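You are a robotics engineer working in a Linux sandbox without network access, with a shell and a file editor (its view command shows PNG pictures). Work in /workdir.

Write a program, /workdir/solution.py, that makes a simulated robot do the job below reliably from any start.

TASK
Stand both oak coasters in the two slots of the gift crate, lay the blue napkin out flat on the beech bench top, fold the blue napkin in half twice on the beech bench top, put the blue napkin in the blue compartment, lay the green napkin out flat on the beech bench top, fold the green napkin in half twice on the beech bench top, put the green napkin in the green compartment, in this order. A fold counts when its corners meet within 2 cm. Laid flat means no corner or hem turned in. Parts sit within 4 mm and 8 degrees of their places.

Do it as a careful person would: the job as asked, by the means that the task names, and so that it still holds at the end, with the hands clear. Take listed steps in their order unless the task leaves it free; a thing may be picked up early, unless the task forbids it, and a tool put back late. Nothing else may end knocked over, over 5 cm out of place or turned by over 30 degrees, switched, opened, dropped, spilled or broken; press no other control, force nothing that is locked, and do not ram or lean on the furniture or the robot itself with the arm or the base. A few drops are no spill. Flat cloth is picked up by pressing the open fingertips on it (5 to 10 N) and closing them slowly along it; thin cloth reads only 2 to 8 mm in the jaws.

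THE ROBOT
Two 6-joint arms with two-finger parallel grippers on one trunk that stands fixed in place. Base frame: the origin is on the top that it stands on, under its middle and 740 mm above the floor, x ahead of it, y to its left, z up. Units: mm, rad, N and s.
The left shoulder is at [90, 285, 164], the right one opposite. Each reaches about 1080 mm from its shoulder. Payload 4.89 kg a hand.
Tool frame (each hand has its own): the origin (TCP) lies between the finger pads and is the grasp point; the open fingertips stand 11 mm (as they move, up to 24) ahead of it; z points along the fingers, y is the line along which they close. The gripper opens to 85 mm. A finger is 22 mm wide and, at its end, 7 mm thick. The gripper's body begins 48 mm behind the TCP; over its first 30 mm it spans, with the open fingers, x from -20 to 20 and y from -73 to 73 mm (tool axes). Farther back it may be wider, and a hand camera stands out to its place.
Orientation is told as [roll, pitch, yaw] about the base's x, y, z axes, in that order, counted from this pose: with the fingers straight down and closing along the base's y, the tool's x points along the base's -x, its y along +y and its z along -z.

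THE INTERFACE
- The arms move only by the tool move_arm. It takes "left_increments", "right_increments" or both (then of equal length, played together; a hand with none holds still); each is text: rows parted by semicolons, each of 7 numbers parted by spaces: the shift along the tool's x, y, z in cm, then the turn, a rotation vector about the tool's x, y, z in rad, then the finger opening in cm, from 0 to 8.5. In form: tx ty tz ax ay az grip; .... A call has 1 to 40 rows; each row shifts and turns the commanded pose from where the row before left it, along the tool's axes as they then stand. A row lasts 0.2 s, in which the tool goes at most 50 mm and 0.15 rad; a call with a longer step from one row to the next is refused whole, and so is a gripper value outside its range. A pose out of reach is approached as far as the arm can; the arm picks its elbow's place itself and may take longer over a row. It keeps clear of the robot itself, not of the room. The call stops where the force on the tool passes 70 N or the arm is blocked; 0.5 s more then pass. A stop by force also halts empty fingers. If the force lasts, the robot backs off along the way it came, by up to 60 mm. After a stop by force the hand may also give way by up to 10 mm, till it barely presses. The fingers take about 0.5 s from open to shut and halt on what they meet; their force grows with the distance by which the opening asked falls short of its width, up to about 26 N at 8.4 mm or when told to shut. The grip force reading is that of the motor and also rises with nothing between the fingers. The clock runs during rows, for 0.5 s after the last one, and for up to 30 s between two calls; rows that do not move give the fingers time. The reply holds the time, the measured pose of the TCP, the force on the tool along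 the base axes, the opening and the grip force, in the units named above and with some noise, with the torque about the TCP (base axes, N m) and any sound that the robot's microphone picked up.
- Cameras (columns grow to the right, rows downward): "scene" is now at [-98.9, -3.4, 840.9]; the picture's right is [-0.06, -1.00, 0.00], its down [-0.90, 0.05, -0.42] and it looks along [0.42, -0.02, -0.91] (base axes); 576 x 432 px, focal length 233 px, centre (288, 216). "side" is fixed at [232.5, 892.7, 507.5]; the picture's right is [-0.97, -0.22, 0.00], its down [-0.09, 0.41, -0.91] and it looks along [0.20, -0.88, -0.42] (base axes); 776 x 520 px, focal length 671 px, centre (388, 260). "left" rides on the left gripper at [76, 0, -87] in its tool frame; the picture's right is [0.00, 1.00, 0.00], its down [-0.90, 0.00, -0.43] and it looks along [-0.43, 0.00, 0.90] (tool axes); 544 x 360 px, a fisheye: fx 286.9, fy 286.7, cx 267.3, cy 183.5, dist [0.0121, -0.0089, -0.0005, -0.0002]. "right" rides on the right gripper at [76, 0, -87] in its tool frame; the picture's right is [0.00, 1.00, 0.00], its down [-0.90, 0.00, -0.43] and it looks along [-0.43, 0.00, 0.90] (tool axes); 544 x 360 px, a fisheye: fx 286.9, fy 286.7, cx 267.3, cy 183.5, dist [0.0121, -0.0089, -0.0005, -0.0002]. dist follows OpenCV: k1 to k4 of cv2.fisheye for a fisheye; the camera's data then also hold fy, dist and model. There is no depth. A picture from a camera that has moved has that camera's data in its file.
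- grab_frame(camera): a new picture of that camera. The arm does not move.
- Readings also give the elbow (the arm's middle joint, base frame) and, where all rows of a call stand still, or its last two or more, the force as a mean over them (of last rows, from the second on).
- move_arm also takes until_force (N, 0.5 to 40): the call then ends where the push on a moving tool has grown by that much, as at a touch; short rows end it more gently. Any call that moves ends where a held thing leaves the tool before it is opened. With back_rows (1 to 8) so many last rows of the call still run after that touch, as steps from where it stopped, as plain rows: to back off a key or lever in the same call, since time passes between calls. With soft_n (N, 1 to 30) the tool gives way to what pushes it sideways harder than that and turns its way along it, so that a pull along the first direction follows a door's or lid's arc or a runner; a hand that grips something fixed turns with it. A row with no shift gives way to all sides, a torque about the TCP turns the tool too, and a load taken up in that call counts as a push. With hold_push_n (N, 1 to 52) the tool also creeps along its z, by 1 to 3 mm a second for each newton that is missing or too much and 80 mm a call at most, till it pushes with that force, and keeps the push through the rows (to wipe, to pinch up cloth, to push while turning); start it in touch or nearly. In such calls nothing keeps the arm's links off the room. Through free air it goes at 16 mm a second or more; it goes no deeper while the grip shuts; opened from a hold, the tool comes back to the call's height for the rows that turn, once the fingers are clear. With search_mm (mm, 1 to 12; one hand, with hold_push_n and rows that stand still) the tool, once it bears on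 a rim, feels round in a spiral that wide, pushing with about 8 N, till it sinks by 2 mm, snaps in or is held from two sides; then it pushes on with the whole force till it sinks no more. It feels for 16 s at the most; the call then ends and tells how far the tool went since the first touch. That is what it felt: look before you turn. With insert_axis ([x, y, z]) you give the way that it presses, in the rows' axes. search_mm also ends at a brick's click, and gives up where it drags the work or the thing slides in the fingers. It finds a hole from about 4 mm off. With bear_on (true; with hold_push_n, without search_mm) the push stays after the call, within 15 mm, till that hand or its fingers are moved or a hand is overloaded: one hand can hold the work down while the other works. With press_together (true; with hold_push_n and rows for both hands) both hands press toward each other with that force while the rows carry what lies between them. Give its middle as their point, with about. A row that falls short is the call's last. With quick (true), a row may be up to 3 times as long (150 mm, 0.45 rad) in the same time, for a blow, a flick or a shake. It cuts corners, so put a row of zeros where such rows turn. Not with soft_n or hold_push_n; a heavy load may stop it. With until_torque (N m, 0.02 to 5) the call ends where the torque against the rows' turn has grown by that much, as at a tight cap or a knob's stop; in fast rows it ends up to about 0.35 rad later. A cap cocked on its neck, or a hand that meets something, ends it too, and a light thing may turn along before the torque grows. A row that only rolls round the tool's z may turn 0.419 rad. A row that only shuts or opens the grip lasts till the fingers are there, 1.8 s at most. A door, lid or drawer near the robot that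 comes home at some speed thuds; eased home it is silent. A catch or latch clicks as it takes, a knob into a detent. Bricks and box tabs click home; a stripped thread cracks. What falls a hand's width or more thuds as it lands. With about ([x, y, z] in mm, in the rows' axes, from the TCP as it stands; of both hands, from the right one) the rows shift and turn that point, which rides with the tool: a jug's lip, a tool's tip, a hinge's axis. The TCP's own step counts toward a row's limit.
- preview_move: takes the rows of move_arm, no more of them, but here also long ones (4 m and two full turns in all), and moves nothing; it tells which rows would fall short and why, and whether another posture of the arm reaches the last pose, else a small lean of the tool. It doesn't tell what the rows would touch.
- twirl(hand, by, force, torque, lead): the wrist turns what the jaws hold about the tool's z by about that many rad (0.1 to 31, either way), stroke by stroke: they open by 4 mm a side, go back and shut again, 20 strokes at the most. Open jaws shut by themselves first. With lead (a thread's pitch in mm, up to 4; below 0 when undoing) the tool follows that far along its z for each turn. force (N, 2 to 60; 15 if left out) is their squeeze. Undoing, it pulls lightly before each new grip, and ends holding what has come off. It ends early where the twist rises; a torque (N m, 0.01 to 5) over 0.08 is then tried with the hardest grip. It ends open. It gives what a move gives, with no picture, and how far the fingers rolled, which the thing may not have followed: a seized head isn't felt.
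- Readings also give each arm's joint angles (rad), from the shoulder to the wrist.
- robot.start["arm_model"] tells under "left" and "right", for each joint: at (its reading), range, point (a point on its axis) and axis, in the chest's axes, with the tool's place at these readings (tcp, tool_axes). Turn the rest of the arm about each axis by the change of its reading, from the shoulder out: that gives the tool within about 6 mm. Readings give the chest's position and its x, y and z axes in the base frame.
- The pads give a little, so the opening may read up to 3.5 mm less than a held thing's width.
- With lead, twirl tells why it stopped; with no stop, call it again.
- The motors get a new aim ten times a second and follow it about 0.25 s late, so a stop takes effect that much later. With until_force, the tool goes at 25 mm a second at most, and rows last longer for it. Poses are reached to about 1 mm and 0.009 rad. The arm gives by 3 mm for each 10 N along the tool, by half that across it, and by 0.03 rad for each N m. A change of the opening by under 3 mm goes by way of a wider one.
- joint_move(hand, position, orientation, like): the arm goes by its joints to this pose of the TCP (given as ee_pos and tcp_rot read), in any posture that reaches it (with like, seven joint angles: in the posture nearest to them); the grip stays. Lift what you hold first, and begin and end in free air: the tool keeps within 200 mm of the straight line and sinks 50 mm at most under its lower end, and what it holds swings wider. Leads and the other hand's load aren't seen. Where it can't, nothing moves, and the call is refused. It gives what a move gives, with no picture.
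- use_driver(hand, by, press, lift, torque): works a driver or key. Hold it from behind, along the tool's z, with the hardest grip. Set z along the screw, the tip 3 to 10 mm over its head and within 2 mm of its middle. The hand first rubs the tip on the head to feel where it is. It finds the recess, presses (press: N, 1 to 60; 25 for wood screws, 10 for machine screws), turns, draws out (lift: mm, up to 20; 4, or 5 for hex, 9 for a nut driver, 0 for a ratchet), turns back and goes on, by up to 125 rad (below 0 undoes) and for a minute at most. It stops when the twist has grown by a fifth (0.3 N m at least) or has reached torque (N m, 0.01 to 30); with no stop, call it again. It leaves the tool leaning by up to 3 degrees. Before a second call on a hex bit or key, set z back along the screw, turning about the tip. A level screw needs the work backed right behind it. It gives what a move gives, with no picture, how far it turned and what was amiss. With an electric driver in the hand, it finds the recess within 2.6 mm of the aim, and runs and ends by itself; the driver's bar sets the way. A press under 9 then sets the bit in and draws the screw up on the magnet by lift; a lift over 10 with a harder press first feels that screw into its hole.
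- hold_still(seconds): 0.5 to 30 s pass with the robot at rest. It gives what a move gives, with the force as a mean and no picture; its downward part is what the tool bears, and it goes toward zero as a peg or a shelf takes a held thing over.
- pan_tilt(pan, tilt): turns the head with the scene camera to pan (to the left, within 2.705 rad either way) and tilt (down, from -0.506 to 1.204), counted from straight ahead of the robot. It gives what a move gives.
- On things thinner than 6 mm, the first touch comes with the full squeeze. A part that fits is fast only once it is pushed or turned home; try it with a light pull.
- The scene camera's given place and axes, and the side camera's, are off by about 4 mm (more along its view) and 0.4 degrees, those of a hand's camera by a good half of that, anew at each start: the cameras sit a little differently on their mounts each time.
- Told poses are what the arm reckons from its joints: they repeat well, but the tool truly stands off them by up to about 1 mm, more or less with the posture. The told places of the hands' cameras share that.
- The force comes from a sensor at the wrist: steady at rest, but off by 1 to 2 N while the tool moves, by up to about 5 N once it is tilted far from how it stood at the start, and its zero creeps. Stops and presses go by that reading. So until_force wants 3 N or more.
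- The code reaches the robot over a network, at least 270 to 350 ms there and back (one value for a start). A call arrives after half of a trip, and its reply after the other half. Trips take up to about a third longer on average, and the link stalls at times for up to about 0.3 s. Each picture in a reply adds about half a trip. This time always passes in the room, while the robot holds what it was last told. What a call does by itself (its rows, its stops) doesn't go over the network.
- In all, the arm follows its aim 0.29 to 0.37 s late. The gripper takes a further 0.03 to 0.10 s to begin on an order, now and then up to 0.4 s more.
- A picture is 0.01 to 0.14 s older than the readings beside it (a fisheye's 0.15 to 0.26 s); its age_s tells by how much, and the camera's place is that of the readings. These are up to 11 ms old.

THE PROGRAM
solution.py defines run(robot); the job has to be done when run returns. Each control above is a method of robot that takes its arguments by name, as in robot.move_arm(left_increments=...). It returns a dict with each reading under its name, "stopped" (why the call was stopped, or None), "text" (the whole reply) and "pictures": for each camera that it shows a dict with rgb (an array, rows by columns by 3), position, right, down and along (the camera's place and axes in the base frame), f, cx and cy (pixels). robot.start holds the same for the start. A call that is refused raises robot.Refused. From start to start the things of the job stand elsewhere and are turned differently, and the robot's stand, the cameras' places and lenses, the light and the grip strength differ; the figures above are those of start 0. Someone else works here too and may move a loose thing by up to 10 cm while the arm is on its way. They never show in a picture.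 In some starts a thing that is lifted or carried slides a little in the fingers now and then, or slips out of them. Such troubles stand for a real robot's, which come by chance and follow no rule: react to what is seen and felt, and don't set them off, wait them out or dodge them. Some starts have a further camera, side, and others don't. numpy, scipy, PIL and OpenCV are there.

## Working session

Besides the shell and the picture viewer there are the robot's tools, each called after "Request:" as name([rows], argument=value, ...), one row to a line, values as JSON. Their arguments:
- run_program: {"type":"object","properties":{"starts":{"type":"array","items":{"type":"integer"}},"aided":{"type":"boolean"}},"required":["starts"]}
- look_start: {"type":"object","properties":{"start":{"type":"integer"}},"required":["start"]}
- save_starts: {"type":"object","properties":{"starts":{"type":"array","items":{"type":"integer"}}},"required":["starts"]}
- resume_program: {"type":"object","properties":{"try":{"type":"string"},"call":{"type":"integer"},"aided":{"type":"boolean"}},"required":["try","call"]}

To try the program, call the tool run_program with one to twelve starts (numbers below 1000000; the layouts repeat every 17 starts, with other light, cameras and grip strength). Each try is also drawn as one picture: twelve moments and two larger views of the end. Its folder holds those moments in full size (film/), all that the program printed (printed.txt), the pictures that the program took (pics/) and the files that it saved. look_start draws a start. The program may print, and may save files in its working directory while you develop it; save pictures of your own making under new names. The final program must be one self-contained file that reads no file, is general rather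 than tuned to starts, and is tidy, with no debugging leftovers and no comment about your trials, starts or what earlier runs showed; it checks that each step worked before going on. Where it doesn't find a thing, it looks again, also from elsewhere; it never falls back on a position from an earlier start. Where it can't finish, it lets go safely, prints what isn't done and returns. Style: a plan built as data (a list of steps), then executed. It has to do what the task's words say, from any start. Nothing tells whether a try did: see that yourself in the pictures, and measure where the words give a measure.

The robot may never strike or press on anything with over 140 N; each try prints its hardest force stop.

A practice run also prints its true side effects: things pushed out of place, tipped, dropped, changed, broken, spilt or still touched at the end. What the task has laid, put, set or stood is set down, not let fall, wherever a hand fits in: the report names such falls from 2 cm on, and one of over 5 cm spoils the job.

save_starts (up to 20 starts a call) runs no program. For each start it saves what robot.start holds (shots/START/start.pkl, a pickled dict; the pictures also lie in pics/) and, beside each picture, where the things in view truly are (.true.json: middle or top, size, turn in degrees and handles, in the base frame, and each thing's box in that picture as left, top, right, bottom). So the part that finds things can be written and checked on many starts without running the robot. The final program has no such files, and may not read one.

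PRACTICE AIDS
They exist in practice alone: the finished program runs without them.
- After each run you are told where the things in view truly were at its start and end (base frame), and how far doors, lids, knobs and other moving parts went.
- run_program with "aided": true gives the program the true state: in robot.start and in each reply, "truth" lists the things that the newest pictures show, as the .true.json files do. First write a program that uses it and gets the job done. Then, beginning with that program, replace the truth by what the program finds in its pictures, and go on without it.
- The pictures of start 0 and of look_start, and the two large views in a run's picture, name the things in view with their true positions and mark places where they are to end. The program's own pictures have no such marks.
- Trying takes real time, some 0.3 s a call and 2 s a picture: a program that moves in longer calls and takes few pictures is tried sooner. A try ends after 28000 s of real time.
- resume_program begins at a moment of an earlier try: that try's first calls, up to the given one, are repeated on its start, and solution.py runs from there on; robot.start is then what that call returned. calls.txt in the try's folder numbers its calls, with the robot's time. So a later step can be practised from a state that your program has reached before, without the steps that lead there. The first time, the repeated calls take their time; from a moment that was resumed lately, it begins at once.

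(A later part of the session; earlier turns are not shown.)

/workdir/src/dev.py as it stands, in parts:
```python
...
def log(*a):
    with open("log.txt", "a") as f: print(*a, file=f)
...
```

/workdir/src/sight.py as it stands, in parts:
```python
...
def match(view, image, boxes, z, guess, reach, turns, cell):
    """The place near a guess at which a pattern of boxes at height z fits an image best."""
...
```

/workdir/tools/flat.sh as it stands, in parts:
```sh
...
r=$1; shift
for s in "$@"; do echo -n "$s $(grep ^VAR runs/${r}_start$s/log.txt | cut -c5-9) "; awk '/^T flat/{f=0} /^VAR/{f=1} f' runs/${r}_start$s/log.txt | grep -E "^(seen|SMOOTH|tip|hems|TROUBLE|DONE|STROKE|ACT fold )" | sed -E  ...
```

Request:
run_program(starts=[84,85,86,87,88,89,90,91,92,93,94,95], aided=true)

```text
start 84: the program ran to its end; ended at 632 s after 240 calls; force stops 0; side effects: none; picture: runs/042_start84/film.png
truly, at the start (base frame, mm): oak coaster middle [509.0, 346.0, 53.0], turned -32.0 degrees; oak coaster middle [539.0, 394.0, 53.0], turned -32.0 degrees; blue napkin middle [455.0, -378.0, 21.0], its own corners [[453.0, -402.0, 1.0], [529.0, -397.0, 2.0], [520.0, -364.0, 9.0], [360.0, -345.0, 1.0]], 23% lying open; beech bench top top [325.0, -125.0, 0.0], turned -90.0 degrees; blue compartment top [475.0, -233.0, 6.0], turned 0.0 degrees; green napkin middle [505.0, 160.0, 17.0], its own corners [[509.0, 146.0, 4.0], [587.0, 144.0, 1.0], [554.0, 157.0, 63.0], [383.0, 181.0, 1.0]], 25% lying open; green compartment top [475.0, -17.0, 6.0], turned 0.0 degrees; light switch rocker middle [735.0, 200.0, 403.0], turned to 7.0 degrees (shut -7.0, open 7.0); coaster holder middle [524.0, 370.0, 12.0], turned -32.0 degrees; door lever middle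 [772.0, 612.0, 281.0], turned to -0.0 degrees (shut 0.0, open 40.0); plywood gift crate middle [475.0, -125.0, 18.0], turned 0.0 degrees; red t-shirt middle [270.0, -551.0, 34.0], its own corners (two of the hem, then the upper outer ends) [[357.0, -586.0, 2.0], [258.0, -459.0, 2.0], [233.0, -534.0, 1.0], [309.0, -637.0, 1.0]], the middle of its top edge [200.0, -597.0, 10.0], 21% lying open; folded teal t-shirt middle [522.0, -616.0, 30.0], turned -89.0 degrees
truly, at the end (base frame, mm): oak coaster middle [509.0, 346.0, 53.0], turned -32.0 degrees; oak coaster middle [539.0, 394.0, 53.0], turned -32.0 degrees; blue napkin middle [477.0, -235.0, 16.0], its own corners [[528.0, -180.0, 23.0], [526.0, -175.0, 7.0], [486.0, -164.0, 7.0], [480.0, -190.0, 8.0]], 22% lying open; beech bench top top [325.0, -125.0, 0.0], turned -90.0 degrees; blue compartment top [475.0, -233.0, 6.0], turned 0.0 degrees; green napkin middle [470.0, -15.0, 17.0], its own corners [[510.0, 19.0, 7.0], [513.0, 30.0, 34.0], [540.0, 33.0, 7.0], [531.0, 18.0, 7.0]], 20% lying open; green compartment top [475.0, -17.0, 6.0], turned 0.0 degrees; plywood gift crate middle [475.0, -125.0, 18.0], turned 0.0 degrees; red t-shirt middle [270.0, -551.0, 34.0], its own corners (two of the hem, then the upper outer ends) [[357.0, -586.0, 2.0], [258.0, -459.0, 2.0], [233.0, -534.0, 1.0], [309.0, -637.0, 1.0]], the middle of its top edge [200.0, -597.0, 10.0], 21% lying open; folded teal t-shirt middle [522.0, -616.0, 30.0], turned -89.0 degrees; folded teal t-shirt middle [525.0, -614.0, 10.0], turned -91.0 degrees
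truly, parts that move: light switch rocker turns from -7 (shut) to 7 (open) degrees: 7 at the start, 7 to 7 on the way, 7 at the end; door lever turns from 0 (shut) to 40 (open) degrees: -0 at the start, -0 to -0 on the way, -0 at the end

start 85: the program ran to its end; ended at 612 s after 241 calls; force stops 0; side effects: none; picture: runs/042_start85/film.png
truly, at the start (base frame, mm): oak coaster middle [540.0, 388.0, 53.0], turned -8.0 degrees; oak coaster middle [549.0, 443.0, 53.0], turned -8.0 degrees; blue napkin middle [455.0, -279.0, 21.0], its own corners [[453.0, -302.0, 1.0], [528.0, -297.0, 2.0], [520.0, -264.0, 9.0], [360.0, -245.0, 1.0]], 23% lying open; beech bench top top [325.0, -25.0, 0.0], turned -90.0 degrees; blue compartment top [475.0, -133.0, 6.0], turned 0.0 degrees; green napkin middle [506.0, 270.0, 20.0], its own corners [[511.0, 256.0, 1.0], [577.0, 296.0, 19.0], [560.0, 266.0, 42.0], [428.0, 246.0, 6.0]], 19% lying open; green compartment top [475.0, 83.0, 6.0], turned 0.0 degrees; light switch rocker middle [736.0, 300.0, 403.0], turned to 7.0 degrees (shut -7.0, open 7.0); plywood gift crate middle [475.0, -25.0, 18.0], turned 0.0 degrees; coaster holder middle [545.0, 416.0, 12.0], turned -8.0 degrees; door lever middle [772.0, 711.0, 281.0], turned to -0.0 degrees (shut 0.0, open 40.0)
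truly, at the end (base frame, mm): oak coaster middle [540.0, 388.0, 53.0], turned -8.0 degrees; oak coaster middle [549.0, 443.0, 53.0], turned -8.0 degrees; blue napkin middle [469.0, -131.0, 15.0], its own corners [[513.0, -71.0, 16.0], [490.0, -75.0, 7.0], [464.0, -72.0, 7.0], [465.0, -73.0, 6.0]], 20% lying open; beech bench top top [325.0, -25.0, 0.0], turned -90.0 degrees; blue compartment top [475.0, -133.0, 6.0], turned 0.0 degrees; green napkin middle [470.0, 85.0, 16.0], its own corners [[489.0, 140.0, 7.0], [526.0, 142.0, 8.0], [530.0, 136.0, 7.0], [520.0, 129.0, 7.0]], 21% lying open; green compartment top [475.0, 83.0, 6.0], turned 0.0 degrees; plywood gift crate middle [475.0, -25.0, 18.0], turned 0.0 degrees; red t-shirt middle [270.0, -451.0, 34.0], its own corners (two of the hem, then the upper outer ends) [[357.0, -486.0, 2.0], [258.0, -359.0, 2.0], [233.0, -434.0, 1.0], [309.0, -537.0, 1.0]], the middle of its top edge [200.0, -497.0, 10.0], 21% lying open; folded teal t-shirt middle [522.0, -516.0, 30.0], turned -90.0 degrees; folded teal t-shirt middle [525.0, -514.0, 10.0], turned -91.0 degrees
truly, parts that move: light switch rocker turns from -7 (shut) to 7 (open) degrees: 7 at the start, 7 to 7 on the way, 7 at the end; door lever turns from 0 (shut) to 40 (open) degrees: -0 at the start, -0 to -0 on the way, -0 at the end

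start 86: the program ran to its end; ended at 643 s after 242 calls; force stops 0; side effects: none; picture: runs/042_start86/film.png
truly, at the start (base frame, mm): oak coaster middle [513.0, 430.0, 53.0], turned -33.0 degrees; oak coaster middle [543.0, 476.0, 53.0], turned -33.0 degrees; blue napkin middle [455.0, -279.0, 21.0], its own corners [[453.0, -302.0, 1.0], [528.0, -297.0, 2.0], [520.0, -264.0, 9.0], [360.0, -245.0, 1.0]], 23% lying open; beech bench top top [325.0, -25.0, 0.0], turned -90.0 degrees; blue compartment top [475.0, -133.0, 6.0], turned 0.0 degrees; green napkin middle [490.0, 257.0, 15.0], its own corners [[489.0, 247.0, 1.0], [571.0, 254.0, 7.0], [597.0, 279.0, 1.0], [371.0, 316.0, 2.0]], 35% lying open; green compartment top [475.0, 83.0, 6.0], turned 0.0 degrees; light switch rocker middle [736.0, 300.0, 403.0], turned to 7.0 degrees (shut -7.0, open 7.0); plywood gift crate middle [475.0, -25.0, 18.0], turned 0.0 degrees; coaster holder middle [528.0, 453.0, 12.0], turned -33.0 degrees; door lever middle [772.0, 711.0, 281.0], turned to -0.0 degrees (shut 0.0, open 40.0); yellow t-shirt middle [271.0, 400.0, 33.0], its own corners (two of the hem, then the upper outer ends) [[306.0, 487.0, 2.0], [179.0, 386.0, 2.0], [253.0, 363.0, 1.0], [357.0, 439.0, 1.0]], the middle of its top edge [317.0, 329.0, 10.0], 21% lying open
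truly, at the end (base frame, mm): oak coaster middle [513.0, 430.0, 53.0], turned -33.0 degrees; oak coaster middle [543.0, 476.0, 53.0], turned -33.0 degrees; blue napkin middle [476.0, -143.0, 19.0], its own corners [[527.0, -94.0, 24.0], [523.0, -111.0, 8.0], [538.0, -120.0, 7.0], [524.0, -125.0, 8.0]], 19% lying open; beech bench top top [325.0, -25.0, 0.0], turned -90.0 degrees; blue compartment top [475.0, -133.0, 6.0], turned 0.0 degrees; green napkin middle [439.0, 79.0, 20.0], its own corners [[374.0, 115.0, 1.0], [522.0, 150.0, 30.0], [527.0, 124.0, 7.0], [384.0, 75.0, 34.0]], 29% lying open; green compartment top [475.0, 83.0, 6.0], turned 0.0 degrees; plywood gift crate middle [475.0, -25.0, 18.0], turned 0.0 degrees; red t-shirt middle [270.0, -451.0, 34.0], its own corners (two of the hem, then the upper outer ends) [[357.0, -486.0, 2.0], [258.0, -359.0, 2.0], [233.0, -434.0, 1.0], [309.0, -537.0, 1.0]], the middle of its top edge [200.0, -497.0, 10.0], 21% lying open; folded teal t-shirt middle [522.0, -516.0, 30.0], turned -90.0 degrees; folded teal t-shirt middle [525.0, -514.0, 10.0], turned -91.0 degrees
truly, parts that move: light switch rocker turns from -7 (shut) to 7 (open) degrees: 7 at the start, 7 to 7 on the way, 7 at the end; door lever turns from 0 (shut) to 40 (open) degrees: -0 at the start, -0 to -0 on the way, -0 at the end

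start 87: the program ran to its end; ended at 263 s after 107 calls; force stops 0; side effects: none; picture: runs/042_start87/film.png
truly, at the start (base frame, mm): oak coaster middle [637.0, 383.0, 53.0], turned 27.0 degrees; oak coaster middle [612.0, 433.0, 53.0], turned 27.0 degrees; blue napkin middle [455.0, -279.0, 21.0], its own corners [[453.0, -302.0, 1.0], [528.0, -297.0, 2.0], [520.0, -264.0, 9.0], [360.0, -245.0, 1.0]], 23% lying open; beech bench top top [325.0, -25.0, 0.0], turned -90.0 degrees; blue compartment top [475.0, -133.0, 6.0], turned 0.0 degrees; green napkin middle [486.0, 285.0, 21.0], its own corners [[488.0, 272.0, 1.0], [562.0, 284.0, 2.0], [543.0, 269.0, 22.0], [405.0, 280.0, 2.0]], 19% lying open; green compartment top [475.0, 83.0, 6.0], turned 0.0 degrees; light switch rocker middle [736.0, 300.0, 403.0], turned to 7.0 degrees (shut -7.0, open 7.0); coaster holder middle [625.0, 408.0, 12.0], turned 27.0 degrees; plywood gift crate middle [475.0, -25.0, 18.0], turned 0.0 degrees; folded teal t-shirt middle [522.0, -516.0, 30.0], turned -90.0 degrees; door lever middle [772.0, 711.0, 281.0], turned to -0.0 degrees (shut 0.0, open 40.0); folded teal t-shirt middle [525.0, -514.0, 10.0], turned -91.0 degrees
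truly, at the end (base frame, mm): oak coaster middle [637.0, 383.0, 53.0], turned 27.0 degrees; oak coaster middle [612.0, 433.0, 53.0], turned 27.0 degrees; blue napkin middle [152.0, 13.0, 3.0], its own corners [[125.0, -171.0, 9.0], [276.0, 7.0, 16.0], [116.0, 187.0, 1.0], [214.0, 44.0, 9.0]], 62% lying open; beech bench top top [325.0, -25.0, 0.0], turned -90.0 degrees; blue compartment top [485.0, -135.0, 6.0], turned 1.0 degrees; green napkin middle [486.0, 285.0, 21.0], its own corners [[488.0, 272.0, 1.0], [562.0, 284.0, 2.0], [543.0, 269.0, 22.0], [405.0, 280.0, 2.0]], 19% lying open; green compartment top [483.0, 81.0, 6.0], turned 1.0 degrees; red t-shirt middle [270.0, -451.0, 34.0], its own corners (two of the hem, then the upper outer ends) [[357.0, -486.0, 2.0], [258.0, -359.0, 2.0], [233.0, -434.0, 1.0], [309.0, -537.0, 1.0]], the middle of its top edge [200.0, -497.0, 10.0], 21% lying open; folded teal t-shirt middle [522.0, -516.0, 30.0], turned -90.0 degrees; plywood gift crate middle [484.0, -27.0, 18.0], turned 1.0 degrees; folded teal t-shirt middle [525.0, -514.0, 10.0], turned -91.0 degrees
truly, parts that move: light switch rocker turns from -7 (shut) to 7 (open) degrees: 7 at the start, 7 to 7 on the way, 7 at the end; door lever turns from 0 (shut) to 40 (open) degrees: -0 at the start, -0 to -0 on the way, -0 at the end

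start 88: the program ran to its end; ended at 525 s after 206 calls; force stops 0; side effects: none; picture: runs/042_start88/film.png
truly, at the start (base frame, mm): oak coaster middle [473.0, 341.0, 53.0], turned -27.0 degrees; oak coaster middle [498.0, 391.0, 53.0], turned -27.0 degrees; blue napkin middle [455.0, -378.0, 21.0], its own corners [[453.0, -402.0, 1.0], [529.0, -397.0, 2.0], [520.0, -364.0, 9.0], [360.0, -345.0, 1.0]], 23% lying open; beech bench top top [325.0, -125.0, 0.0], turned -90.0 degrees; blue compartment top [475.0, -233.0, 6.0], turned 0.0 degrees; green napkin middle [488.0, 168.0, 20.0], its own corners [[496.0, 161.0, 1.0], [556.0, 159.0, 10.0], [562.0, 140.0, 1.0], [394.0, 210.0, 12.0]], 21% lying open; green compartment top [475.0, -17.0, 6.0], turned 0.0 degrees; light switch rocker middle [735.0, 200.0, 403.0], turned to 7.0 degrees (shut -7.0, open 7.0); coaster holder middle [485.0, 366.0, 12.0], turned -27.0 degrees; plywood gift crate middle [475.0, -125.0, 18.0], turned 0.0 degrees; folded teal t-shirt middle [522.0, -616.0, 30.0], turned -89.0 degrees; folded teal t-shirt middle [525.0, -614.0, 10.0], turned -91.0 degrees; yellow t-shirt middle [270.0, 300.0, 33.0], its own corners (two of the hem, then the upper outer ends) [[306.0, 387.0, 2.0], [179.0, 286.0, 2.0], [253.0, 263.0, 1.0], [357.0, 339.0, 1.0]], the middle of its top edge [317.0, 230.0, 10.0], 21% lying open; red t-shirt middle [270.0, -551.0, 34.0], its own corners (two of the hem, then the upper outer ends) [[357.0, -586.0, 2.0], [258.0, -459.0, 2.0], [233.0, -534.0, 1.0], [309.0, -637.0, 1.0]], the middle of its top edge [200.0, -597.0, 10.0], 21% lying open
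truly, at the end (base frame, mm): oak coaster middle [473.0, 341.0, 53.0], turned -27.0 degrees; oak coaster middle [498.0, 391.0, 53.0], turned -27.0 degrees; blue napkin middle [419.0, -202.0, 23.0], its own corners [[518.0, -168.0, 7.0], [417.0, -140.0, 40.0], [369.0, -111.0, 14.0], [367.0, -115.0, 20.0]], 31% lying open; beech bench top top [325.0, -125.0, 0.0], turned -90.0 degrees; blue compartment top [475.0, -233.0, 6.0], turned 0.0 degrees; green napkin middle [226.0, -146.0, 4.0], its own corners [[95.0, -92.0, 1.0], [345.0, -88.0, 3.0], [354.0, -91.0, 1.0], [104.0, -118.0, 1.0]], 44% lying open; green compartment top [475.0, -17.0, 6.0], turned 0.0 degrees; yellow t-shirt middle [270.0, 300.0, 33.0], its own corners (two of the hem, then the upper outer ends) [[306.0, 387.0, 2.0], [179.0, 286.0, 2.0], [253.0, 263.0, 1.0], [357.0, 339.0, 1.0]], the middle of its top edge [317.0, 230.0, 10.0], 21% lying open; coaster holder middle [485.0, 366.0, 12.0], turned -27.0 degrees; plywood gift crate middle [475.0, -125.0, 18.0], turned 0.0 degrees; light switch rocker middle [735.0, 200.0, 403.0], turned to 7.0 degrees (shut -7.0, open 7.0)
truly, parts that move: light switch rocker turns from -7 (shut) to 7 (open) degrees: 7 at the start, 7 to 7 on the way, 7 at the end

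start 89: the program ran to its end; ended at 252 s after 102 calls; force stops 0; side effects: none; picture: runs/042_start89/film.png
truly, at the start (base frame, mm): oak coaster middle [464.0, 424.0, 53.0], turned -15.0 degrees; oak coaster middle [478.0, 478.0, 53.0], turned -15.0 degrees; blue napkin middle [455.0, -279.0, 21.0], its own corners [[453.0, -302.0, 1.0], [528.0, -297.0, 2.0], [520.0, -264.0, 9.0], [360.0, -245.0, 1.0]], 23% lying open; beech bench top top [325.0, -25.0, 0.0], turned -90.0 degrees; blue compartment top [475.0, -133.0, 6.0], turned 0.0 degrees; green napkin middle [470.0, 259.0, 15.0], its own corners [[475.0, 239.0, 1.0], [568.0, 271.0, 12.0], [528.0, 263.0, 48.0], [337.0, 266.0, 1.0]], 31% lying open; green compartment top [475.0, 83.0, 6.0], turned 0.0 degrees; light switch rocker middle [736.0, 300.0, 403.0], turned to 7.0 degrees (shut -7.0, open 7.0); plywood gift crate middle [475.0, -25.0, 18.0], turned 0.0 degrees; coaster holder middle [471.0, 451.0, 12.0], turned -15.0 degrees; door lever middle [772.0, 711.0, 281.0], turned to -0.0 degrees (shut 0.0, open 40.0); yellow t-shirt middle [271.0, 400.0, 33.0], its own corners (two of the hem, then the upper outer ends) [[306.0, 487.0, 2.0], [179.0, 386.0, 2.0], [253.0, 363.0, 1.0], [357.0, 439.0, 1.0]], the middle of its top edge [317.0, 329.0, 10.0], 21% lying open
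truly, at the end (base frame, mm): oak coaster middle [464.0, 424.0, 53.0], turned -15.0 degrees; oak coaster middle [478.0, 478.0, 53.0], turned -15.0 degrees; blue napkin middle [155.0, 23.0, 6.0], its own corners [[244.0, 70.0, 1.0], [114.0, 172.0, 3.0], [216.0, -36.0, 5.0], [184.0, -114.0, 1.0]], 52% lying open; beech bench top top [325.0, -25.0, 0.0], turned -90.0 degrees; blue compartment top [475.0, -133.0, 6.0], turned 0.0 degrees; green napkin middle [470.0, 259.0, 15.0], its own corners [[475.0, 239.0, 1.0], [568.0, 271.0, 12.0], [528.0, 263.0, 48.0], [337.0, 266.0, 1.0]], 31% lying open; green compartment top [475.0, 83.0, 6.0], turned 0.0 degrees; red t-shirt middle [270.0, -451.0, 34.0], its own corners (two of the hem, then the upper outer ends) [[357.0, -486.0, 2.0], [258.0, -359.0, 2.0], [233.0, -434.0, 1.0], [309.0, -537.0, 1.0]], the middle of its top edge [200.0, -497.0, 10.0], 21% lying open; plywood gift crate middle [475.0, -25.0, 18.0], turned 0.0 degrees; folded teal t-shirt middle [522.0, -516.0, 30.0], turned -90.0 degrees; folded teal t-shirt middle [525.0, -514.0, 10.0], turned -91.0 degrees
truly, parts that move: light switch rocker turns from -7 (shut) to 7 (open) degrees: 7 at the start, 7 to 7 on the way, 7 at the end; door lever turns from 0 (shut) to 40 (open) degrees: -0 at the start, -0 to -0 on the way, -0 at the end

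start 90: the program ran to its end; ended at 696 s after 257 calls; force stops 0; side effects: none; picture: runs/042_start90/film.png
truly, at the start (base frame, mm): oak coaster middle [466.0, 464.0, 53.0], turned -16.0 degrees; oak coaster middle [481.0, 518.0, 53.0], turned -16.0 degrees; blue napkin middle [455.0, -229.0, 21.0], its own corners [[453.0, -252.0, 1.0], [528.0, -247.0, 2.0], [520.0, -214.0, 9.0], [360.0, -195.0, 1.0]], 23% lying open; beech bench top top [325.0, 25.0, 0.0], turned -90.0 degrees; blue compartment top [475.0, -83.0, 6.0], turned 0.0 degrees; green napkin middle [491.0, 287.0, 16.0], its own corners [[479.0, 252.0, 1.0], [568.0, 334.0, 1.0], [537.0, 300.0, 23.0], [394.0, 321.0, 1.0]], 29% lying open; green compartment top [475.0, 133.0, 6.0], turned 0.0 degrees; light switch rocker middle [736.0, 350.0, 403.0], turned to 7.0 degrees (shut -7.0, open 7.0); plywood gift crate middle [475.0, 25.0, 18.0], turned 0.0 degrees; coaster holder middle [473.0, 491.0, 12.0], turned -16.0 degrees; yellow t-shirt middle [271.0, 450.0, 33.0], its own corners (two of the hem, then the upper outer ends) [[306.0, 537.0, 2.0], [179.0, 436.0, 2.0], [253.0, 413.0, 1.0], [357.0, 489.0, 1.0]], the middle of its top edge [317.0, 379.0, 10.0], 21% lying open
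truly, at the end (base frame, mm): oak coaster middle [466.0, 464.0, 53.0], turned -16.0 degrees; oak coaster middle [481.0, 518.0, 53.0], turned -16.0 degrees; blue napkin middle [473.0, -85.0, 17.0], its own corners [[517.0, -47.0, 7.0], [510.0, -29.0, 7.0], [504.0, -34.0, 7.0], [517.0, -23.0, 7.0]], 19% lying open; beech bench top top [325.0, 25.0, 0.0], turned -90.0 degrees; blue compartment top [475.0, -83.0, 6.0], turned 0.0 degrees; green napkin middle [473.0, 125.0, 19.0], its own corners [[423.0, 78.0, 21.0], [492.0, 134.0, 7.0], [513.0, 197.0, 7.0], [512.0, 189.0, 17.0]], 20% lying open; green compartment top [475.0, 133.0, 6.0], turned 0.0 degrees; plywood gift crate middle [475.0, 25.0, 18.0], turned 0.0 degrees; red t-shirt middle [270.0, -401.0, 34.0], its own corners (two of the hem, then the upper outer ends) [[357.0, -436.0, 2.0], [258.0, -309.0, 2.0], [233.0, -384.0, 1.0], [309.0, -487.0, 1.0]], the middle of its top edge [200.0, -447.0, 10.0], 21% lying open; folded teal t-shirt middle [522.0, -466.0, 30.0], turned -90.0 degrees; folded teal t-shirt middle [525.0, -464.0, 10.0], turned -91.0 degrees
truly, parts that move: light switch rocker turns from -7 (shut) to 7 (open) degrees: 7 at the start, 7 to 7 on the way, 7 at the end

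start 91: the program ran to its end; ended at 491 s after 187 calls; force stops 0; side effects: none; picture: runs/042_start91/film.png
truly, at the start (base frame, mm): oak coaster middle [492.0, 460.0, 53.0], turned 24.0 degrees; oak coaster middle [469.0, 512.0, 53.0], turned 24.0 degrees; blue napkin middle [455.0, -279.0, 21.0], its own corners [[453.0, -302.0, 1.0], [528.0, -297.0, 2.0], [520.0, -264.0, 9.0], [360.0, -245.0, 1.0]], 23% lying open; beech bench top top [325.0, -25.0, 0.0], turned -90.0 degrees; blue compartment top [475.0, -133.0, 6.0], turned 0.0 degrees; green napkin middle [494.0, 255.0, 18.0], its own corners [[499.0, 240.0, 1.0], [571.0, 270.0, 2.0], [562.0, 234.0, 27.0], [448.0, 218.0, 8.0]], 18% lying open; green compartment top [475.0, 83.0, 6.0], turned 0.0 degrees; light switch rocker middle [736.0, 300.0, 403.0], turned to 7.0 degrees (shut -7.0, open 7.0); coaster holder middle [481.0, 486.0, 12.0], turned 24.0 degrees; plywood gift crate middle [475.0, -25.0, 18.0], turned 0.0 degrees; yellow t-shirt middle [271.0, 400.0, 33.0], its own corners (two of the hem, then the upper outer ends) [[306.0, 487.0, 2.0], [179.0, 386.0, 2.0], [253.0, 363.0, 1.0], [357.0, 439.0, 1.0]], the middle of its top edge [317.0, 329.0, 10.0], 21% lying open; door lever middle [772.0, 711.0, 281.0], turned to -0.0 degrees (shut 0.0, open 40.0)
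truly, at the end (base frame, mm): oak coaster middle [492.0, 460.0, 53.0], turned 24.0 degrees; oak coaster middle [469.0, 512.0, 53.0], turned 24.0 degrees; blue napkin middle [479.0, -136.0, 17.0], its own corners [[506.0, -73.0, 7.0], [538.0, -85.0, 7.0], [522.0, -86.0, 28.0], [483.0, -119.0, 7.0]], 22% lying open; beech bench top top [325.0, -25.0, 0.0], turned -90.0 degrees; blue compartment top [475.0, -133.0, 6.0], turned 0.0 degrees; green napkin middle [233.0, -69.0, 3.0], its own corners [[103.0, 35.0, 1.0], [139.0, -214.0, 1.0], [330.0, -159.0, 4.0], [301.0, 40.0, 1.0]], 80% lying open; green compartment top [475.0, 83.0, 6.0], turned 0.0 degrees; red t-shirt middle [270.0, -451.0, 34.0], its own corners (two of the hem, then the upper outer ends) [[357.0, -486.0, 2.0], [258.0, -359.0, 2.0], [233.0, -434.0, 1.0], [309.0, -537.0, 1.0]], the middle of its top edge [200.0, -497.0, 10.0], 21% lying open; plywood gift crate middle [475.0, -25.0, 18.0], turned 0.0 degrees; folded teal t-shirt middle [522.0, -516.0, 30.0], turned -90.0 degrees; folded teal t-shirt middle [525.0, -514.0, 10.0], turned -91.0 degrees
truly, parts that move: light switch rocker turns from -7 (shut) to 7 (open) degrees: 7 at the start, 7 to 7 on the way, 7 at the end; door lever turns from 0 (shut) to 40 (open) degrees: -0 at the start, -0 to -0 on the way, -0 at the end

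start 92: the program ran to its end; ended at 619 s after 247 calls; force stops 0; side effects: none; picture: runs/042_start92/film.png
truly, at the start (base frame, mm): oak coaster middle [607.0, 344.0, 53.0], turned -2.0 degrees; oak coaster middle [609.0, 400.0, 53.0], turned -2.0 degrees; blue napkin middle [455.0, -279.0, 21.0], its own corners [[453.0, -302.0, 1.0], [528.0, -297.0, 2.0], [520.0, -264.0, 9.0], [360.0, -245.0, 1.0]], 23% lying open; beech bench top top [325.0, -25.0, 0.0], turned -90.0 degrees; blue compartment top [475.0, -133.0, 6.0], turned 0.0 degrees; green napkin middle [478.0, 249.0, 13.0], its own corners [[502.0, 227.0, 1.0], [565.0, 269.0, 11.0], [560.0, 286.0, 4.0], [340.0, 278.0, 1.0]], 39% lying open; green compartment top [475.0, 83.0, 6.0], turned 0.0 degrees; light switch rocker middle [736.0, 300.0, 403.0], turned to 7.0 degrees (shut -7.0, open 7.0); coaster holder middle [608.0, 372.0, 12.0], turned -2.0 degrees; plywood gift crate middle [475.0, -25.0, 18.0], turned 0.0 degrees; yellow t-shirt middle [271.0, 400.0, 33.0], its own corners (two of the hem, then the upper outer ends) [[306.0, 487.0, 2.0], [179.0, 386.0, 2.0], [253.0, 363.0, 1.0], [357.0, 439.0, 1.0]], the middle of its top edge [317.0, 329.0, 10.0], 21% lying open
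truly, at the end (base frame, mm): oak coaster middle [607.0, 344.0, 53.0], turned -2.0 degrees; oak coaster middle [609.0, 400.0, 53.0], turned -2.0 degrees; blue napkin middle [431.0, -79.0, 25.0], its own corners [[525.0, -90.0, 15.0], [460.0, 1.0, 35.0], [385.0, 27.0, 37.0], [365.0, -2.0, 32.0]], 35% lying open; beech bench top top [325.0, -25.0, 0.0], turned -90.0 degrees; blue compartment top [475.0, -133.0, 6.0], turned 0.0 degrees; green napkin middle [478.0, 85.0, 19.0], its own corners [[527.0, 81.0, 6.0], [516.0, 142.0, 27.0], [530.0, 131.0, 7.0], [520.0, 112.0, 7.0]], 19% lying open; green compartment top [475.0, 83.0, 6.0], turned 0.0 degrees; plywood gift crate middle [475.0, -25.0, 18.0], turned 0.0 degrees; red t-shirt middle [270.0, -451.0, 34.0], its own corners (two of the hem, then the upper outer ends) [[357.0, -486.0, 2.0], [258.0, -359.0, 2.0], [233.0, -434.0, 1.0], [309.0, -537.0, 1.0]], the middle of its top edge [200.0, -497.0, 10.0], 21% lying open; folded teal t-shirt middle [522.0, -516.0, 30.0], turned -90.0 degrees; folded teal t-shirt middle [525.0, -514.0, 10.0], turned -91.0 degrees
truly, parts that move: light switch rocker turns from -7 (shut) to 7 (open) degrees: 7 at the start, 7 to 7 on the way, 7 at the end

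start 93: the program ran to its end; ended at 621 s after 255 calls; force stops 0; side effects: none; picture: runs/042_start93/film.png
truly, at the start (base frame, mm): oak coaster middle [510.0, 306.0, 53.0], turned 0.0 degrees; oak coaster middle [511.0, 362.0, 53.0], turned 0.0 degrees; blue napkin middle [455.0, -379.0, 21.0], its own corners [[453.0, -402.0, 1.0], [528.0, -397.0, 2.0], [520.0, -364.0, 9.0], [360.0, -345.0, 1.0]], 23% lying open; beech bench top top [325.0, -125.0, 0.0], turned -90.0 degrees; blue compartment top [475.0, -233.0, 6.0], turned 0.0 degrees; green napkin middle [479.0, 169.0, 22.0], its own corners [[479.0, 156.0, 2.0], [544.0, 190.0, 21.0], [539.0, 153.0, 41.0], [401.0, 159.0, 3.0]], 17% lying open; green compartment top [475.0, -17.0, 6.0], turned 0.0 degrees; light switch rocker middle [736.0, 200.0, 403.0], turned to 7.0 degrees (shut -7.0, open 7.0); plywood gift crate middle [475.0, -125.0, 18.0], turned 0.0 degrees; coaster holder middle [510.0, 334.0, 12.0], turned 0.0 degrees; yellow t-shirt middle [271.0, 300.0, 33.0], its own corners (two of the hem, then the upper outer ends) [[306.0, 387.0, 2.0], [179.0, 286.0, 2.0], [253.0, 263.0, 1.0], [357.0, 339.0, 1.0]], the middle of its top edge [317.0, 229.0, 10.0], 21% lying open; folded teal t-shirt middle [522.0, -616.0, 30.0], turned -90.0 degrees; folded teal t-shirt middle [525.0, -614.0, 10.0], turned -91.0 degrees
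truly, at the end (base frame, mm): oak coaster middle [510.0, 306.0, 53.0], turned 0.0 degrees; oak coaster middle [511.0, 362.0, 53.0], turned 0.0 degrees; blue napkin middle [440.0, -209.0, 22.0], its own corners [[373.0, -108.0, 4.0], [365.0, -152.0, 23.0], [538.0, -180.0, 33.0], [539.0, -218.0, 21.0]], 33% lying open; beech bench top top [325.0, -125.0, 0.0], turned -90.0 degrees; blue compartment top [475.0, -233.0, 6.0], turned 0.0 degrees; green napkin middle [476.0, -5.0, 17.0], its own corners [[536.0, 33.0, 7.0], [543.0, 37.0, 17.0], [528.0, -7.0, 8.0], [528.0, -2.0, 7.0]], 19% lying open; green compartment top [475.0, -17.0, 6.0], turned 0.0 degrees; plywood gift crate middle [475.0, -125.0, 18.0], turned 0.0 degrees; red t-shirt middle [270.0, -551.0, 34.0], its own corners (two of the hem, then the upper outer ends) [[357.0, -586.0, 2.0], [258.0, -459.0, 2.0], [233.0, -534.0, 1.0], [309.0, -637.0, 1.0]], the middle of its top edge [200.0, -597.0, 10.0], 21% lying open; folded teal t-shirt middle [522.0, -616.0, 30.0], turned -90.0 degrees; folded teal t-shirt middle [525.0, -614.0, 10.0], turned -91.0 degrees
truly, parts that move: light switch rocker turns from -7 (shut) to 7 (open) degrees: 7 at the start, 7 to 7 on the way, 7 at the end

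start 94: the program ran to its end; ended at 636 s after 242 calls; force stops 0; side effects: none; picture: runs/042_start94/film.png
truly, at the start (base frame, mm): oak coaster middle [468.0, 382.0, 53.0], turned -5.0 degrees; oak coaster middle [473.0, 438.0, 53.0], turned -5.0 degrees; blue napkin middle [455.0, -279.0, 21.0], its own corners [[453.0, -302.0, 1.0], [528.0, -297.0, 2.0], [520.0, -264.0, 9.0], [360.0, -245.0, 1.0]], 23% lying open; beech bench top top [325.0, -25.0, 0.0], turned -90.0 degrees; blue compartment top [475.0, -133.0, 6.0], turned 0.0 degrees; green napkin middle [489.0, 275.0, 16.0], its own corners [[471.0, 253.0, 10.0], [571.0, 287.0, 3.0], [556.0, 305.0, 6.0], [357.0, 273.0, 2.0]], 31% lying open; green compartment top [475.0, 83.0, 6.0], turned 0.0 degrees; light switch rocker middle [736.0, 300.0, 403.0], turned to 7.0 degrees (shut -7.0, open 7.0); coaster holder middle [470.0, 410.0, 12.0], turned -5.0 degrees; plywood gift crate middle [475.0, -25.0, 18.0], turned 0.0 degrees; yellow t-shirt middle [271.0, 400.0, 33.0], its own corners (two of the hem, then the upper outer ends) [[306.0, 487.0, 2.0], [179.0, 386.0, 2.0], [253.0, 363.0, 1.0], [357.0, 439.0, 1.0]], the middle of its top edge [317.0, 329.0, 10.0], 21% lying open; folded teal t-shirt middle [522.0, -516.0, 30.0], turned -90.0 degrees; folded teal t-shirt middle [525.0, -514.0, 10.0], turned -91.0 degrees
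truly, at the end (base frame, mm): oak coaster middle [468.0, 382.0, 53.0], turned -5.0 degrees; oak coaster middle [473.0, 438.0, 53.0], turned -5.0 degrees; blue napkin middle [435.0, -104.0, 21.0], its own corners [[383.0, 1.0, 36.0], [378.0, -5.0, 33.0], [512.0, -72.0, 22.0], [504.0, -80.0, 8.0]], 33% lying open; beech bench top top [325.0, -25.0, 0.0], turned -90.0 degrees; blue compartment top [475.0, -133.0, 6.0], turned 0.0 degrees; green napkin middle [443.0, 89.0, 18.0], its own corners [[384.0, 112.0, 1.0], [517.0, 134.0, 38.0], [503.0, 158.0, 15.0], [385.0, 113.0, 26.0]], 34% lying open; green compartment top [475.0, 83.0, 6.0], turned 0.0 degrees; plywood gift crate middle [475.0, -25.0, 18.0], turned 0.0 degrees; red t-shirt middle [270.0, -451.0, 34.0], its own corners (two of the hem, then the upper outer ends) [[357.0, -486.0, 2.0], [258.0, -359.0, 2.0], [233.0, -434.0, 1.0], [309.0, -537.0, 1.0]], the middle of its top edge [200.0, -497.0, 10.0], 21% lying open; folded teal t-shirt middle [522.0, -516.0, 30.0], turned -90.0 degrees; folded teal t-shirt middle [525.0, -514.0, 10.0], turned -91.0 degrees
truly, parts that move: light switch rocker turns from -7 (shut) to 7 (open) degrees: 7 at the start, 7 to 7 on the way, 7 at the end

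start 95: the program ran to its end; ended at 643 s after 244 calls; force stops 0; side effects: none; picture: runs/042_start95/film.png
truly, at the start (base frame, mm): oak coaster middle [592.0, 317.0, 53.0], turned -8.0 degrees; oak coaster middle [599.0, 372.0, 53.0], turned -8.0 degrees; blue napkin middle [455.0, -378.0, 21.0], its own corners [[453.0, -402.0, 1.0], [529.0, -397.0, 2.0], [520.0, -364.0, 9.0], [360.0, -345.0, 1.0]], 23% lying open; beech bench top top [325.0, -125.0, 0.0], turned -90.0 degrees; blue compartment top [475.0, -233.0, 6.0], turned 0.0 degrees; green napkin middle [494.0, 186.0, 22.0], its own corners [[496.0, 163.0, 4.0], [579.0, 159.0, 1.0], [552.0, 153.0, 52.0], [403.0, 256.0, 1.0]], 22% lying open; green compartment top [475.0, -17.0, 6.0], turned 0.0 degrees; light switch rocker middle [735.0, 200.0, 403.0], turned to 7.0 degrees (shut -7.0, open 7.0); coaster holder middle [596.0, 345.0, 12.0], turned -8.0 degrees; plywood gift crate middle [475.0, -125.0, 18.0], turned 0.0 degrees; folded teal t-shirt middle [522.0, -616.0, 30.0], turned -89.0 degrees; folded teal t-shirt middle [525.0, -614.0, 10.0], turned -91.0 degrees; yellow t-shirt middle [270.0, 300.0, 33.0], its own corners (two of the hem, then the upper outer ends) [[306.0, 387.0, 2.0], [179.0, 286.0, 2.0], [253.0, 263.0, 1.0], [357.0, 339.0, 1.0]], the middle of its top edge [317.0, 230.0, 10.0], 21% lying open
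truly, at the end (base frame, mm): oak coaster middle [592.0, 317.0, 53.0], turned -8.0 degrees; oak coaster middle [599.0, 372.0, 53.0], turned -8.0 degrees; blue napkin middle [486.0, -233.0, 18.0], its own corners [[482.0, -172.0, 32.0], [530.0, -179.0, 19.0], [503.0, -166.0, 7.0], [487.0, -232.0, 13.0]], 18% lying open; beech bench top top [325.0, -125.0, 0.0], turned -90.0 degrees; blue compartment top [475.0, -233.0, 6.0], turned 0.0 degrees; green napkin middle [422.0, 0.0, 21.0], its own corners [[366.0, -1.0, 15.0], [384.0, 62.0, 1.0], [377.0, 67.0, 1.0], [536.0, 26.0, 13.0]], 27% lying open; green compartment top [475.0, -17.0, 6.0], turned 0.0 degrees; plywood gift crate middle [475.0, -125.0, 18.0], turned 0.0 degrees; red t-shirt middle [270.0, -551.0, 34.0], its own corners (two of the hem, then the upper outer ends) [[357.0, -586.0, 2.0], [258.0, -459.0, 2.0], [233.0, -534.0, 1.0], [309.0, -637.0, 1.0]], the middle of its top edge [200.0, -597.0, 10.0], 21% lying open; folded teal t-shirt middle [522.0, -616.0, 30.0], turned -89.0 degrees; folded teal t-shirt middle [525.0, -614.0, 10.0], turned -91.0 degrees
truly, parts that move: light switch rocker turns from -7 (shut) to 7 (open) degrees: 7 at the start, 7 to 7 on the way, 7 at the end
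```

```bash
cd /workdir; cat > tools/rel.py <<'E'
import sys,re,glob,numpy as np
# rel.py run tag,tag,...: corners NB,NT,FT relative to FB, for each napkin
tags=sys.argv[2].split(',')
for d in sorted(glob.glob('/workdir/runs/%s_*'%sys.argv[1]),key=lambda d:int(d.split('start')[1])):
    line=''
    for l in open(d+'/log.txt'):
        if l.startswith('VAR'):
            if '|' in line: print(line)
            line=d.split('start')[1]+l[4]+' '+(re.sub(r"[{}' ]|\.0|'inset': \d+|'hem_tip': \d+",'',l[l.index('{'):].strip()) if len(sys.argv)>3 else '')
        m=re.match(r'T ([a-z ]+) (\[\[.*\]\]) gap (\d+) open (\S+) (\S+)',l)
        if l.startswith('TROUBLE') and '|' in line: line+=' !'+l[8:30].strip()
        if m and m[1] in tags:
            c=np.array(eval(m[2])); f=lambda v:','.join(str(int(x)) for x in v)
            if m[1] in('halved','gripped','raised'): line+=' |%s N %s F %s'%(m[1][:4],f(c[1]-c[0]),f(c[3]-c[2]))+(' o%s/%s'%(m[4],m[5]) if m[1]!='halved' else '')
            else: line+=' |%s %s %s %s g%s'%(m[1][:4],f(c[0]-c[2]),f(c[1]-c[2]),f(c[3]-c[2]),m[3])
    if '|' in line: print(line)
E
python3 tools/rel.py 042 halved,raised,landed,turned,quartered v | sed -E 's/,?(across|open3|spot):(\[[0-9,]*\]|[0-9]+)//g'
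```

```text
84b inset:26 |halv N -7,7,2 F 1,24,-9 |rais N 47,53,47 F -1,24,-10 o1.9/2.9 |land -110,-13,4 -43,26,-7 2,23,-11 g119 |turn -86,-18,-4 13,19,-1 0,24,-9 g106 |quar -5,8,12 15,13,0 0,22,-3 g24
84g inset:26,flap:19,sweep:85 |halv N -2,-4,0 F -29,-24,21 |rais N 17,42,35 F -29,-24,21 o1.9/2.4 |land -114,-19,15 -82,-4,10 -30,-24,21 g117 |turn -107,0,12 -68,10,14 -19,-7,23 g108 |quar -38,-7,13 0,4,26 -3,4,5 g42
85b hem_tip:40,open2:32,flap:8 |halv N -4,0,0 F -1,3,2 |rais N 11,20,19 F -3,5,2 o1.9/2.5 |land -73,-12,5 -49,4,11 0,3,2 g75 |turn -6,-7,16 11,-1,1 0,2,1 g23 |quar -2,-6,15 11,-1,0 -1,3,1 g20
85g hem_tip:40,open2:40,flap:5,hover:0 |halv N 6,1,3 F -1,-1,1 |rais N 5,6,16 F -1,0,2 o8.7/2.8 |land -48,-13,3 -34,-8,12 2,-1,0 g52 |turn -46,-12,13 -20,-9,26 2,-1,0 g51 |quar 8,-8,10 6,-6,7 2,0,0 g15
86b inset:26,flap:19,sweep:85 |halv N 10,22,0 F 11,3,0 |rais N 6,23,11 F 11,2,1 o2.7/2.7 |land -61,-14,3 -48,7,6 13,3,0 g76 |turn -59,-32,15 5,5,0 13,2,1 g81 |quar 11,-17,8 14,4,0 13,-1,0 g23
86g inset:26 |halv N -1,-3,0 F -50,-33,9 |rais N 22,18,21 F -50,-33,9 o2.0/3.1 |land -84,-18,16 -53,0,6 -44,-36,5 g87 |turn -20,-14,33 -7,-1,12 -48,-38,3 g61 |quar -2,0,28 -1,-1,13 -46,-32,6 g59
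88b inset:26 |halv N -5,3,1 F 0,4,1 |rais N 24,25,38 F -2,6,0 o2.2/3.2 |land -98,-11,4 -56,5,3 0,4,0 g99 |turn -7,-3,9 0,0,10 0,3,2 g12 |quar 0,-5,14 0,-1,9 0,1,1 g15
90b inset:26,flap:19,sweep:85 |halv N -18,-25,-3 F -26,6,0 |rais N -13,-21,-18 F -25,5,0 o3.7/1.9 |land -62,0,24 -80,-21,10 -23,3,0 g83 |turn -33,-15,18 -47,-18,11 -22,4,0 g52 |quar -10,-5,5 -10,-21,9 -21,5,0 g30
90g inset:26 |halv N 1,7,0 F 45,50,0 |rais N 69,76,45 F 45,51,1 o2.2/1.5 |land -91,-30,0 -9,47,4 48,58,3 g165 |turn -81,-47,4 34,44,11 47,60,4 g167 |quar -44,-72,7 43,44,3 48,60,1 g161
91b hem_tip:40,open2:40,flap:5,hover:0 |halv N -11,5,0 F -10,33,0 |rais N -3,9,0 F -11,29,0 o2.9/2.3 |land -56,12,2 -56,22,3 -11,31,0 g60 |turn -48,10,5 -37,24,16 -10,33,0 g49 |quar -17,18,16 -1,26,26 -7,35,0 g37
92b inset:26 |halv N -13,-3,1 F -14,32,0 |rais N 55,53,43 F -18,32,0 o2.2/2.2 |land -125,-28,25 -55,23,5 -14,32,0 g131 |turn -96,-22,5 -3,19,0 -14,31,0 g102 |quar -23,27,12 3,25,0 -13,32,0 g37
92g inset:26,flap:19,sweep:85 |halv N -1,-4,0 F 0,-1,14 |rais N -2,0,3 F -1,-1,14 o3.6/2.9 |land -76,-10,4 -76,-10,6 -1,-1,15 g77 |turn -77,-6,4 -69,-4,4 1,-4,18 g79 |quar -14,-4,19 6,-1,11 6,0,5 g25
93b hem_tip:40,open2:32,flap:8 |halv N 21,-2,15 F 8,37,0 |rais N 69,34,37 F 19,36,-1 o1.9/2.4 |land -117,-10,28 -53,22,16 27,32,-2 g153 |turn -78,-20,35 -3,11,25 23,35,-4 g121 |quar 16,12,31 11,9,28 15,37,-6 g45
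93g hem_tip:40,open2:40,flap:5,hover:0 |halv N 4,-3,10 F -2,3,0 |rais N 9,17,17 F -3,3,0 o2.9/3.5 |land -67,-21,12 -49,1,11 -3,3,0 g71 |turn -53,-32,24 -36,-3,21 -3,3,0 g66 |quar 0,-13,31 1,-6,1 -1,2,0 g34
94b inset:26,flap:19,sweep:85 |halv N 10,-4,13 F -1,-1,4 |rais N -1,1,21 F -1,-1,4 o8.9/2.4 |land -88,-12,4 -73,-10,9 -1,-1,4 g89 |turn -82,-9,4 -50,-13,19 0,-1,3 g83 |quar -26,-3,25 -20,-6,6 1,-2,2 g36
94g inset:26 |halv N 3,2,0 F -25,-18,23 |rais N 4,3,14 F -25,-18,23 o2.7/2.7 |land -62,0,1 -49,2,9 -26,-18,22 g62 |turn -55,11,11 -43,14,10 -28,-8,21 g57 |quar -36,0,26 -32,10,21 -22,-3,21 g44
95b hem_tip:40,open2:40,flap:5,hover:0 |halv N -10,2,0 F 32,50,0 |rais N 19,11,19 F 34,59,-2 o2.0/3.1 |land -40,54,8 -19,59,9 34,60,-2 g75 |turn -36,54,15 -14,59,8 33,61,-2 g71 |quar -4,51,12 21,53,13 32,61,1 g69
95g hem_tip:40,open2:32,flap:8 |halv N -2,-3,0 F -1,-5,7 |rais N 22,48,42 F -1,-5,7 o2.0/3.1 |land -101,-39,21 -50,-7,5 -1,-5,7 g110 |turn -1,-17,29 8,-8,3 -1,-4,3 g34 |quar 5,-7,10 8,-8,3 0,-3,3 g13
```

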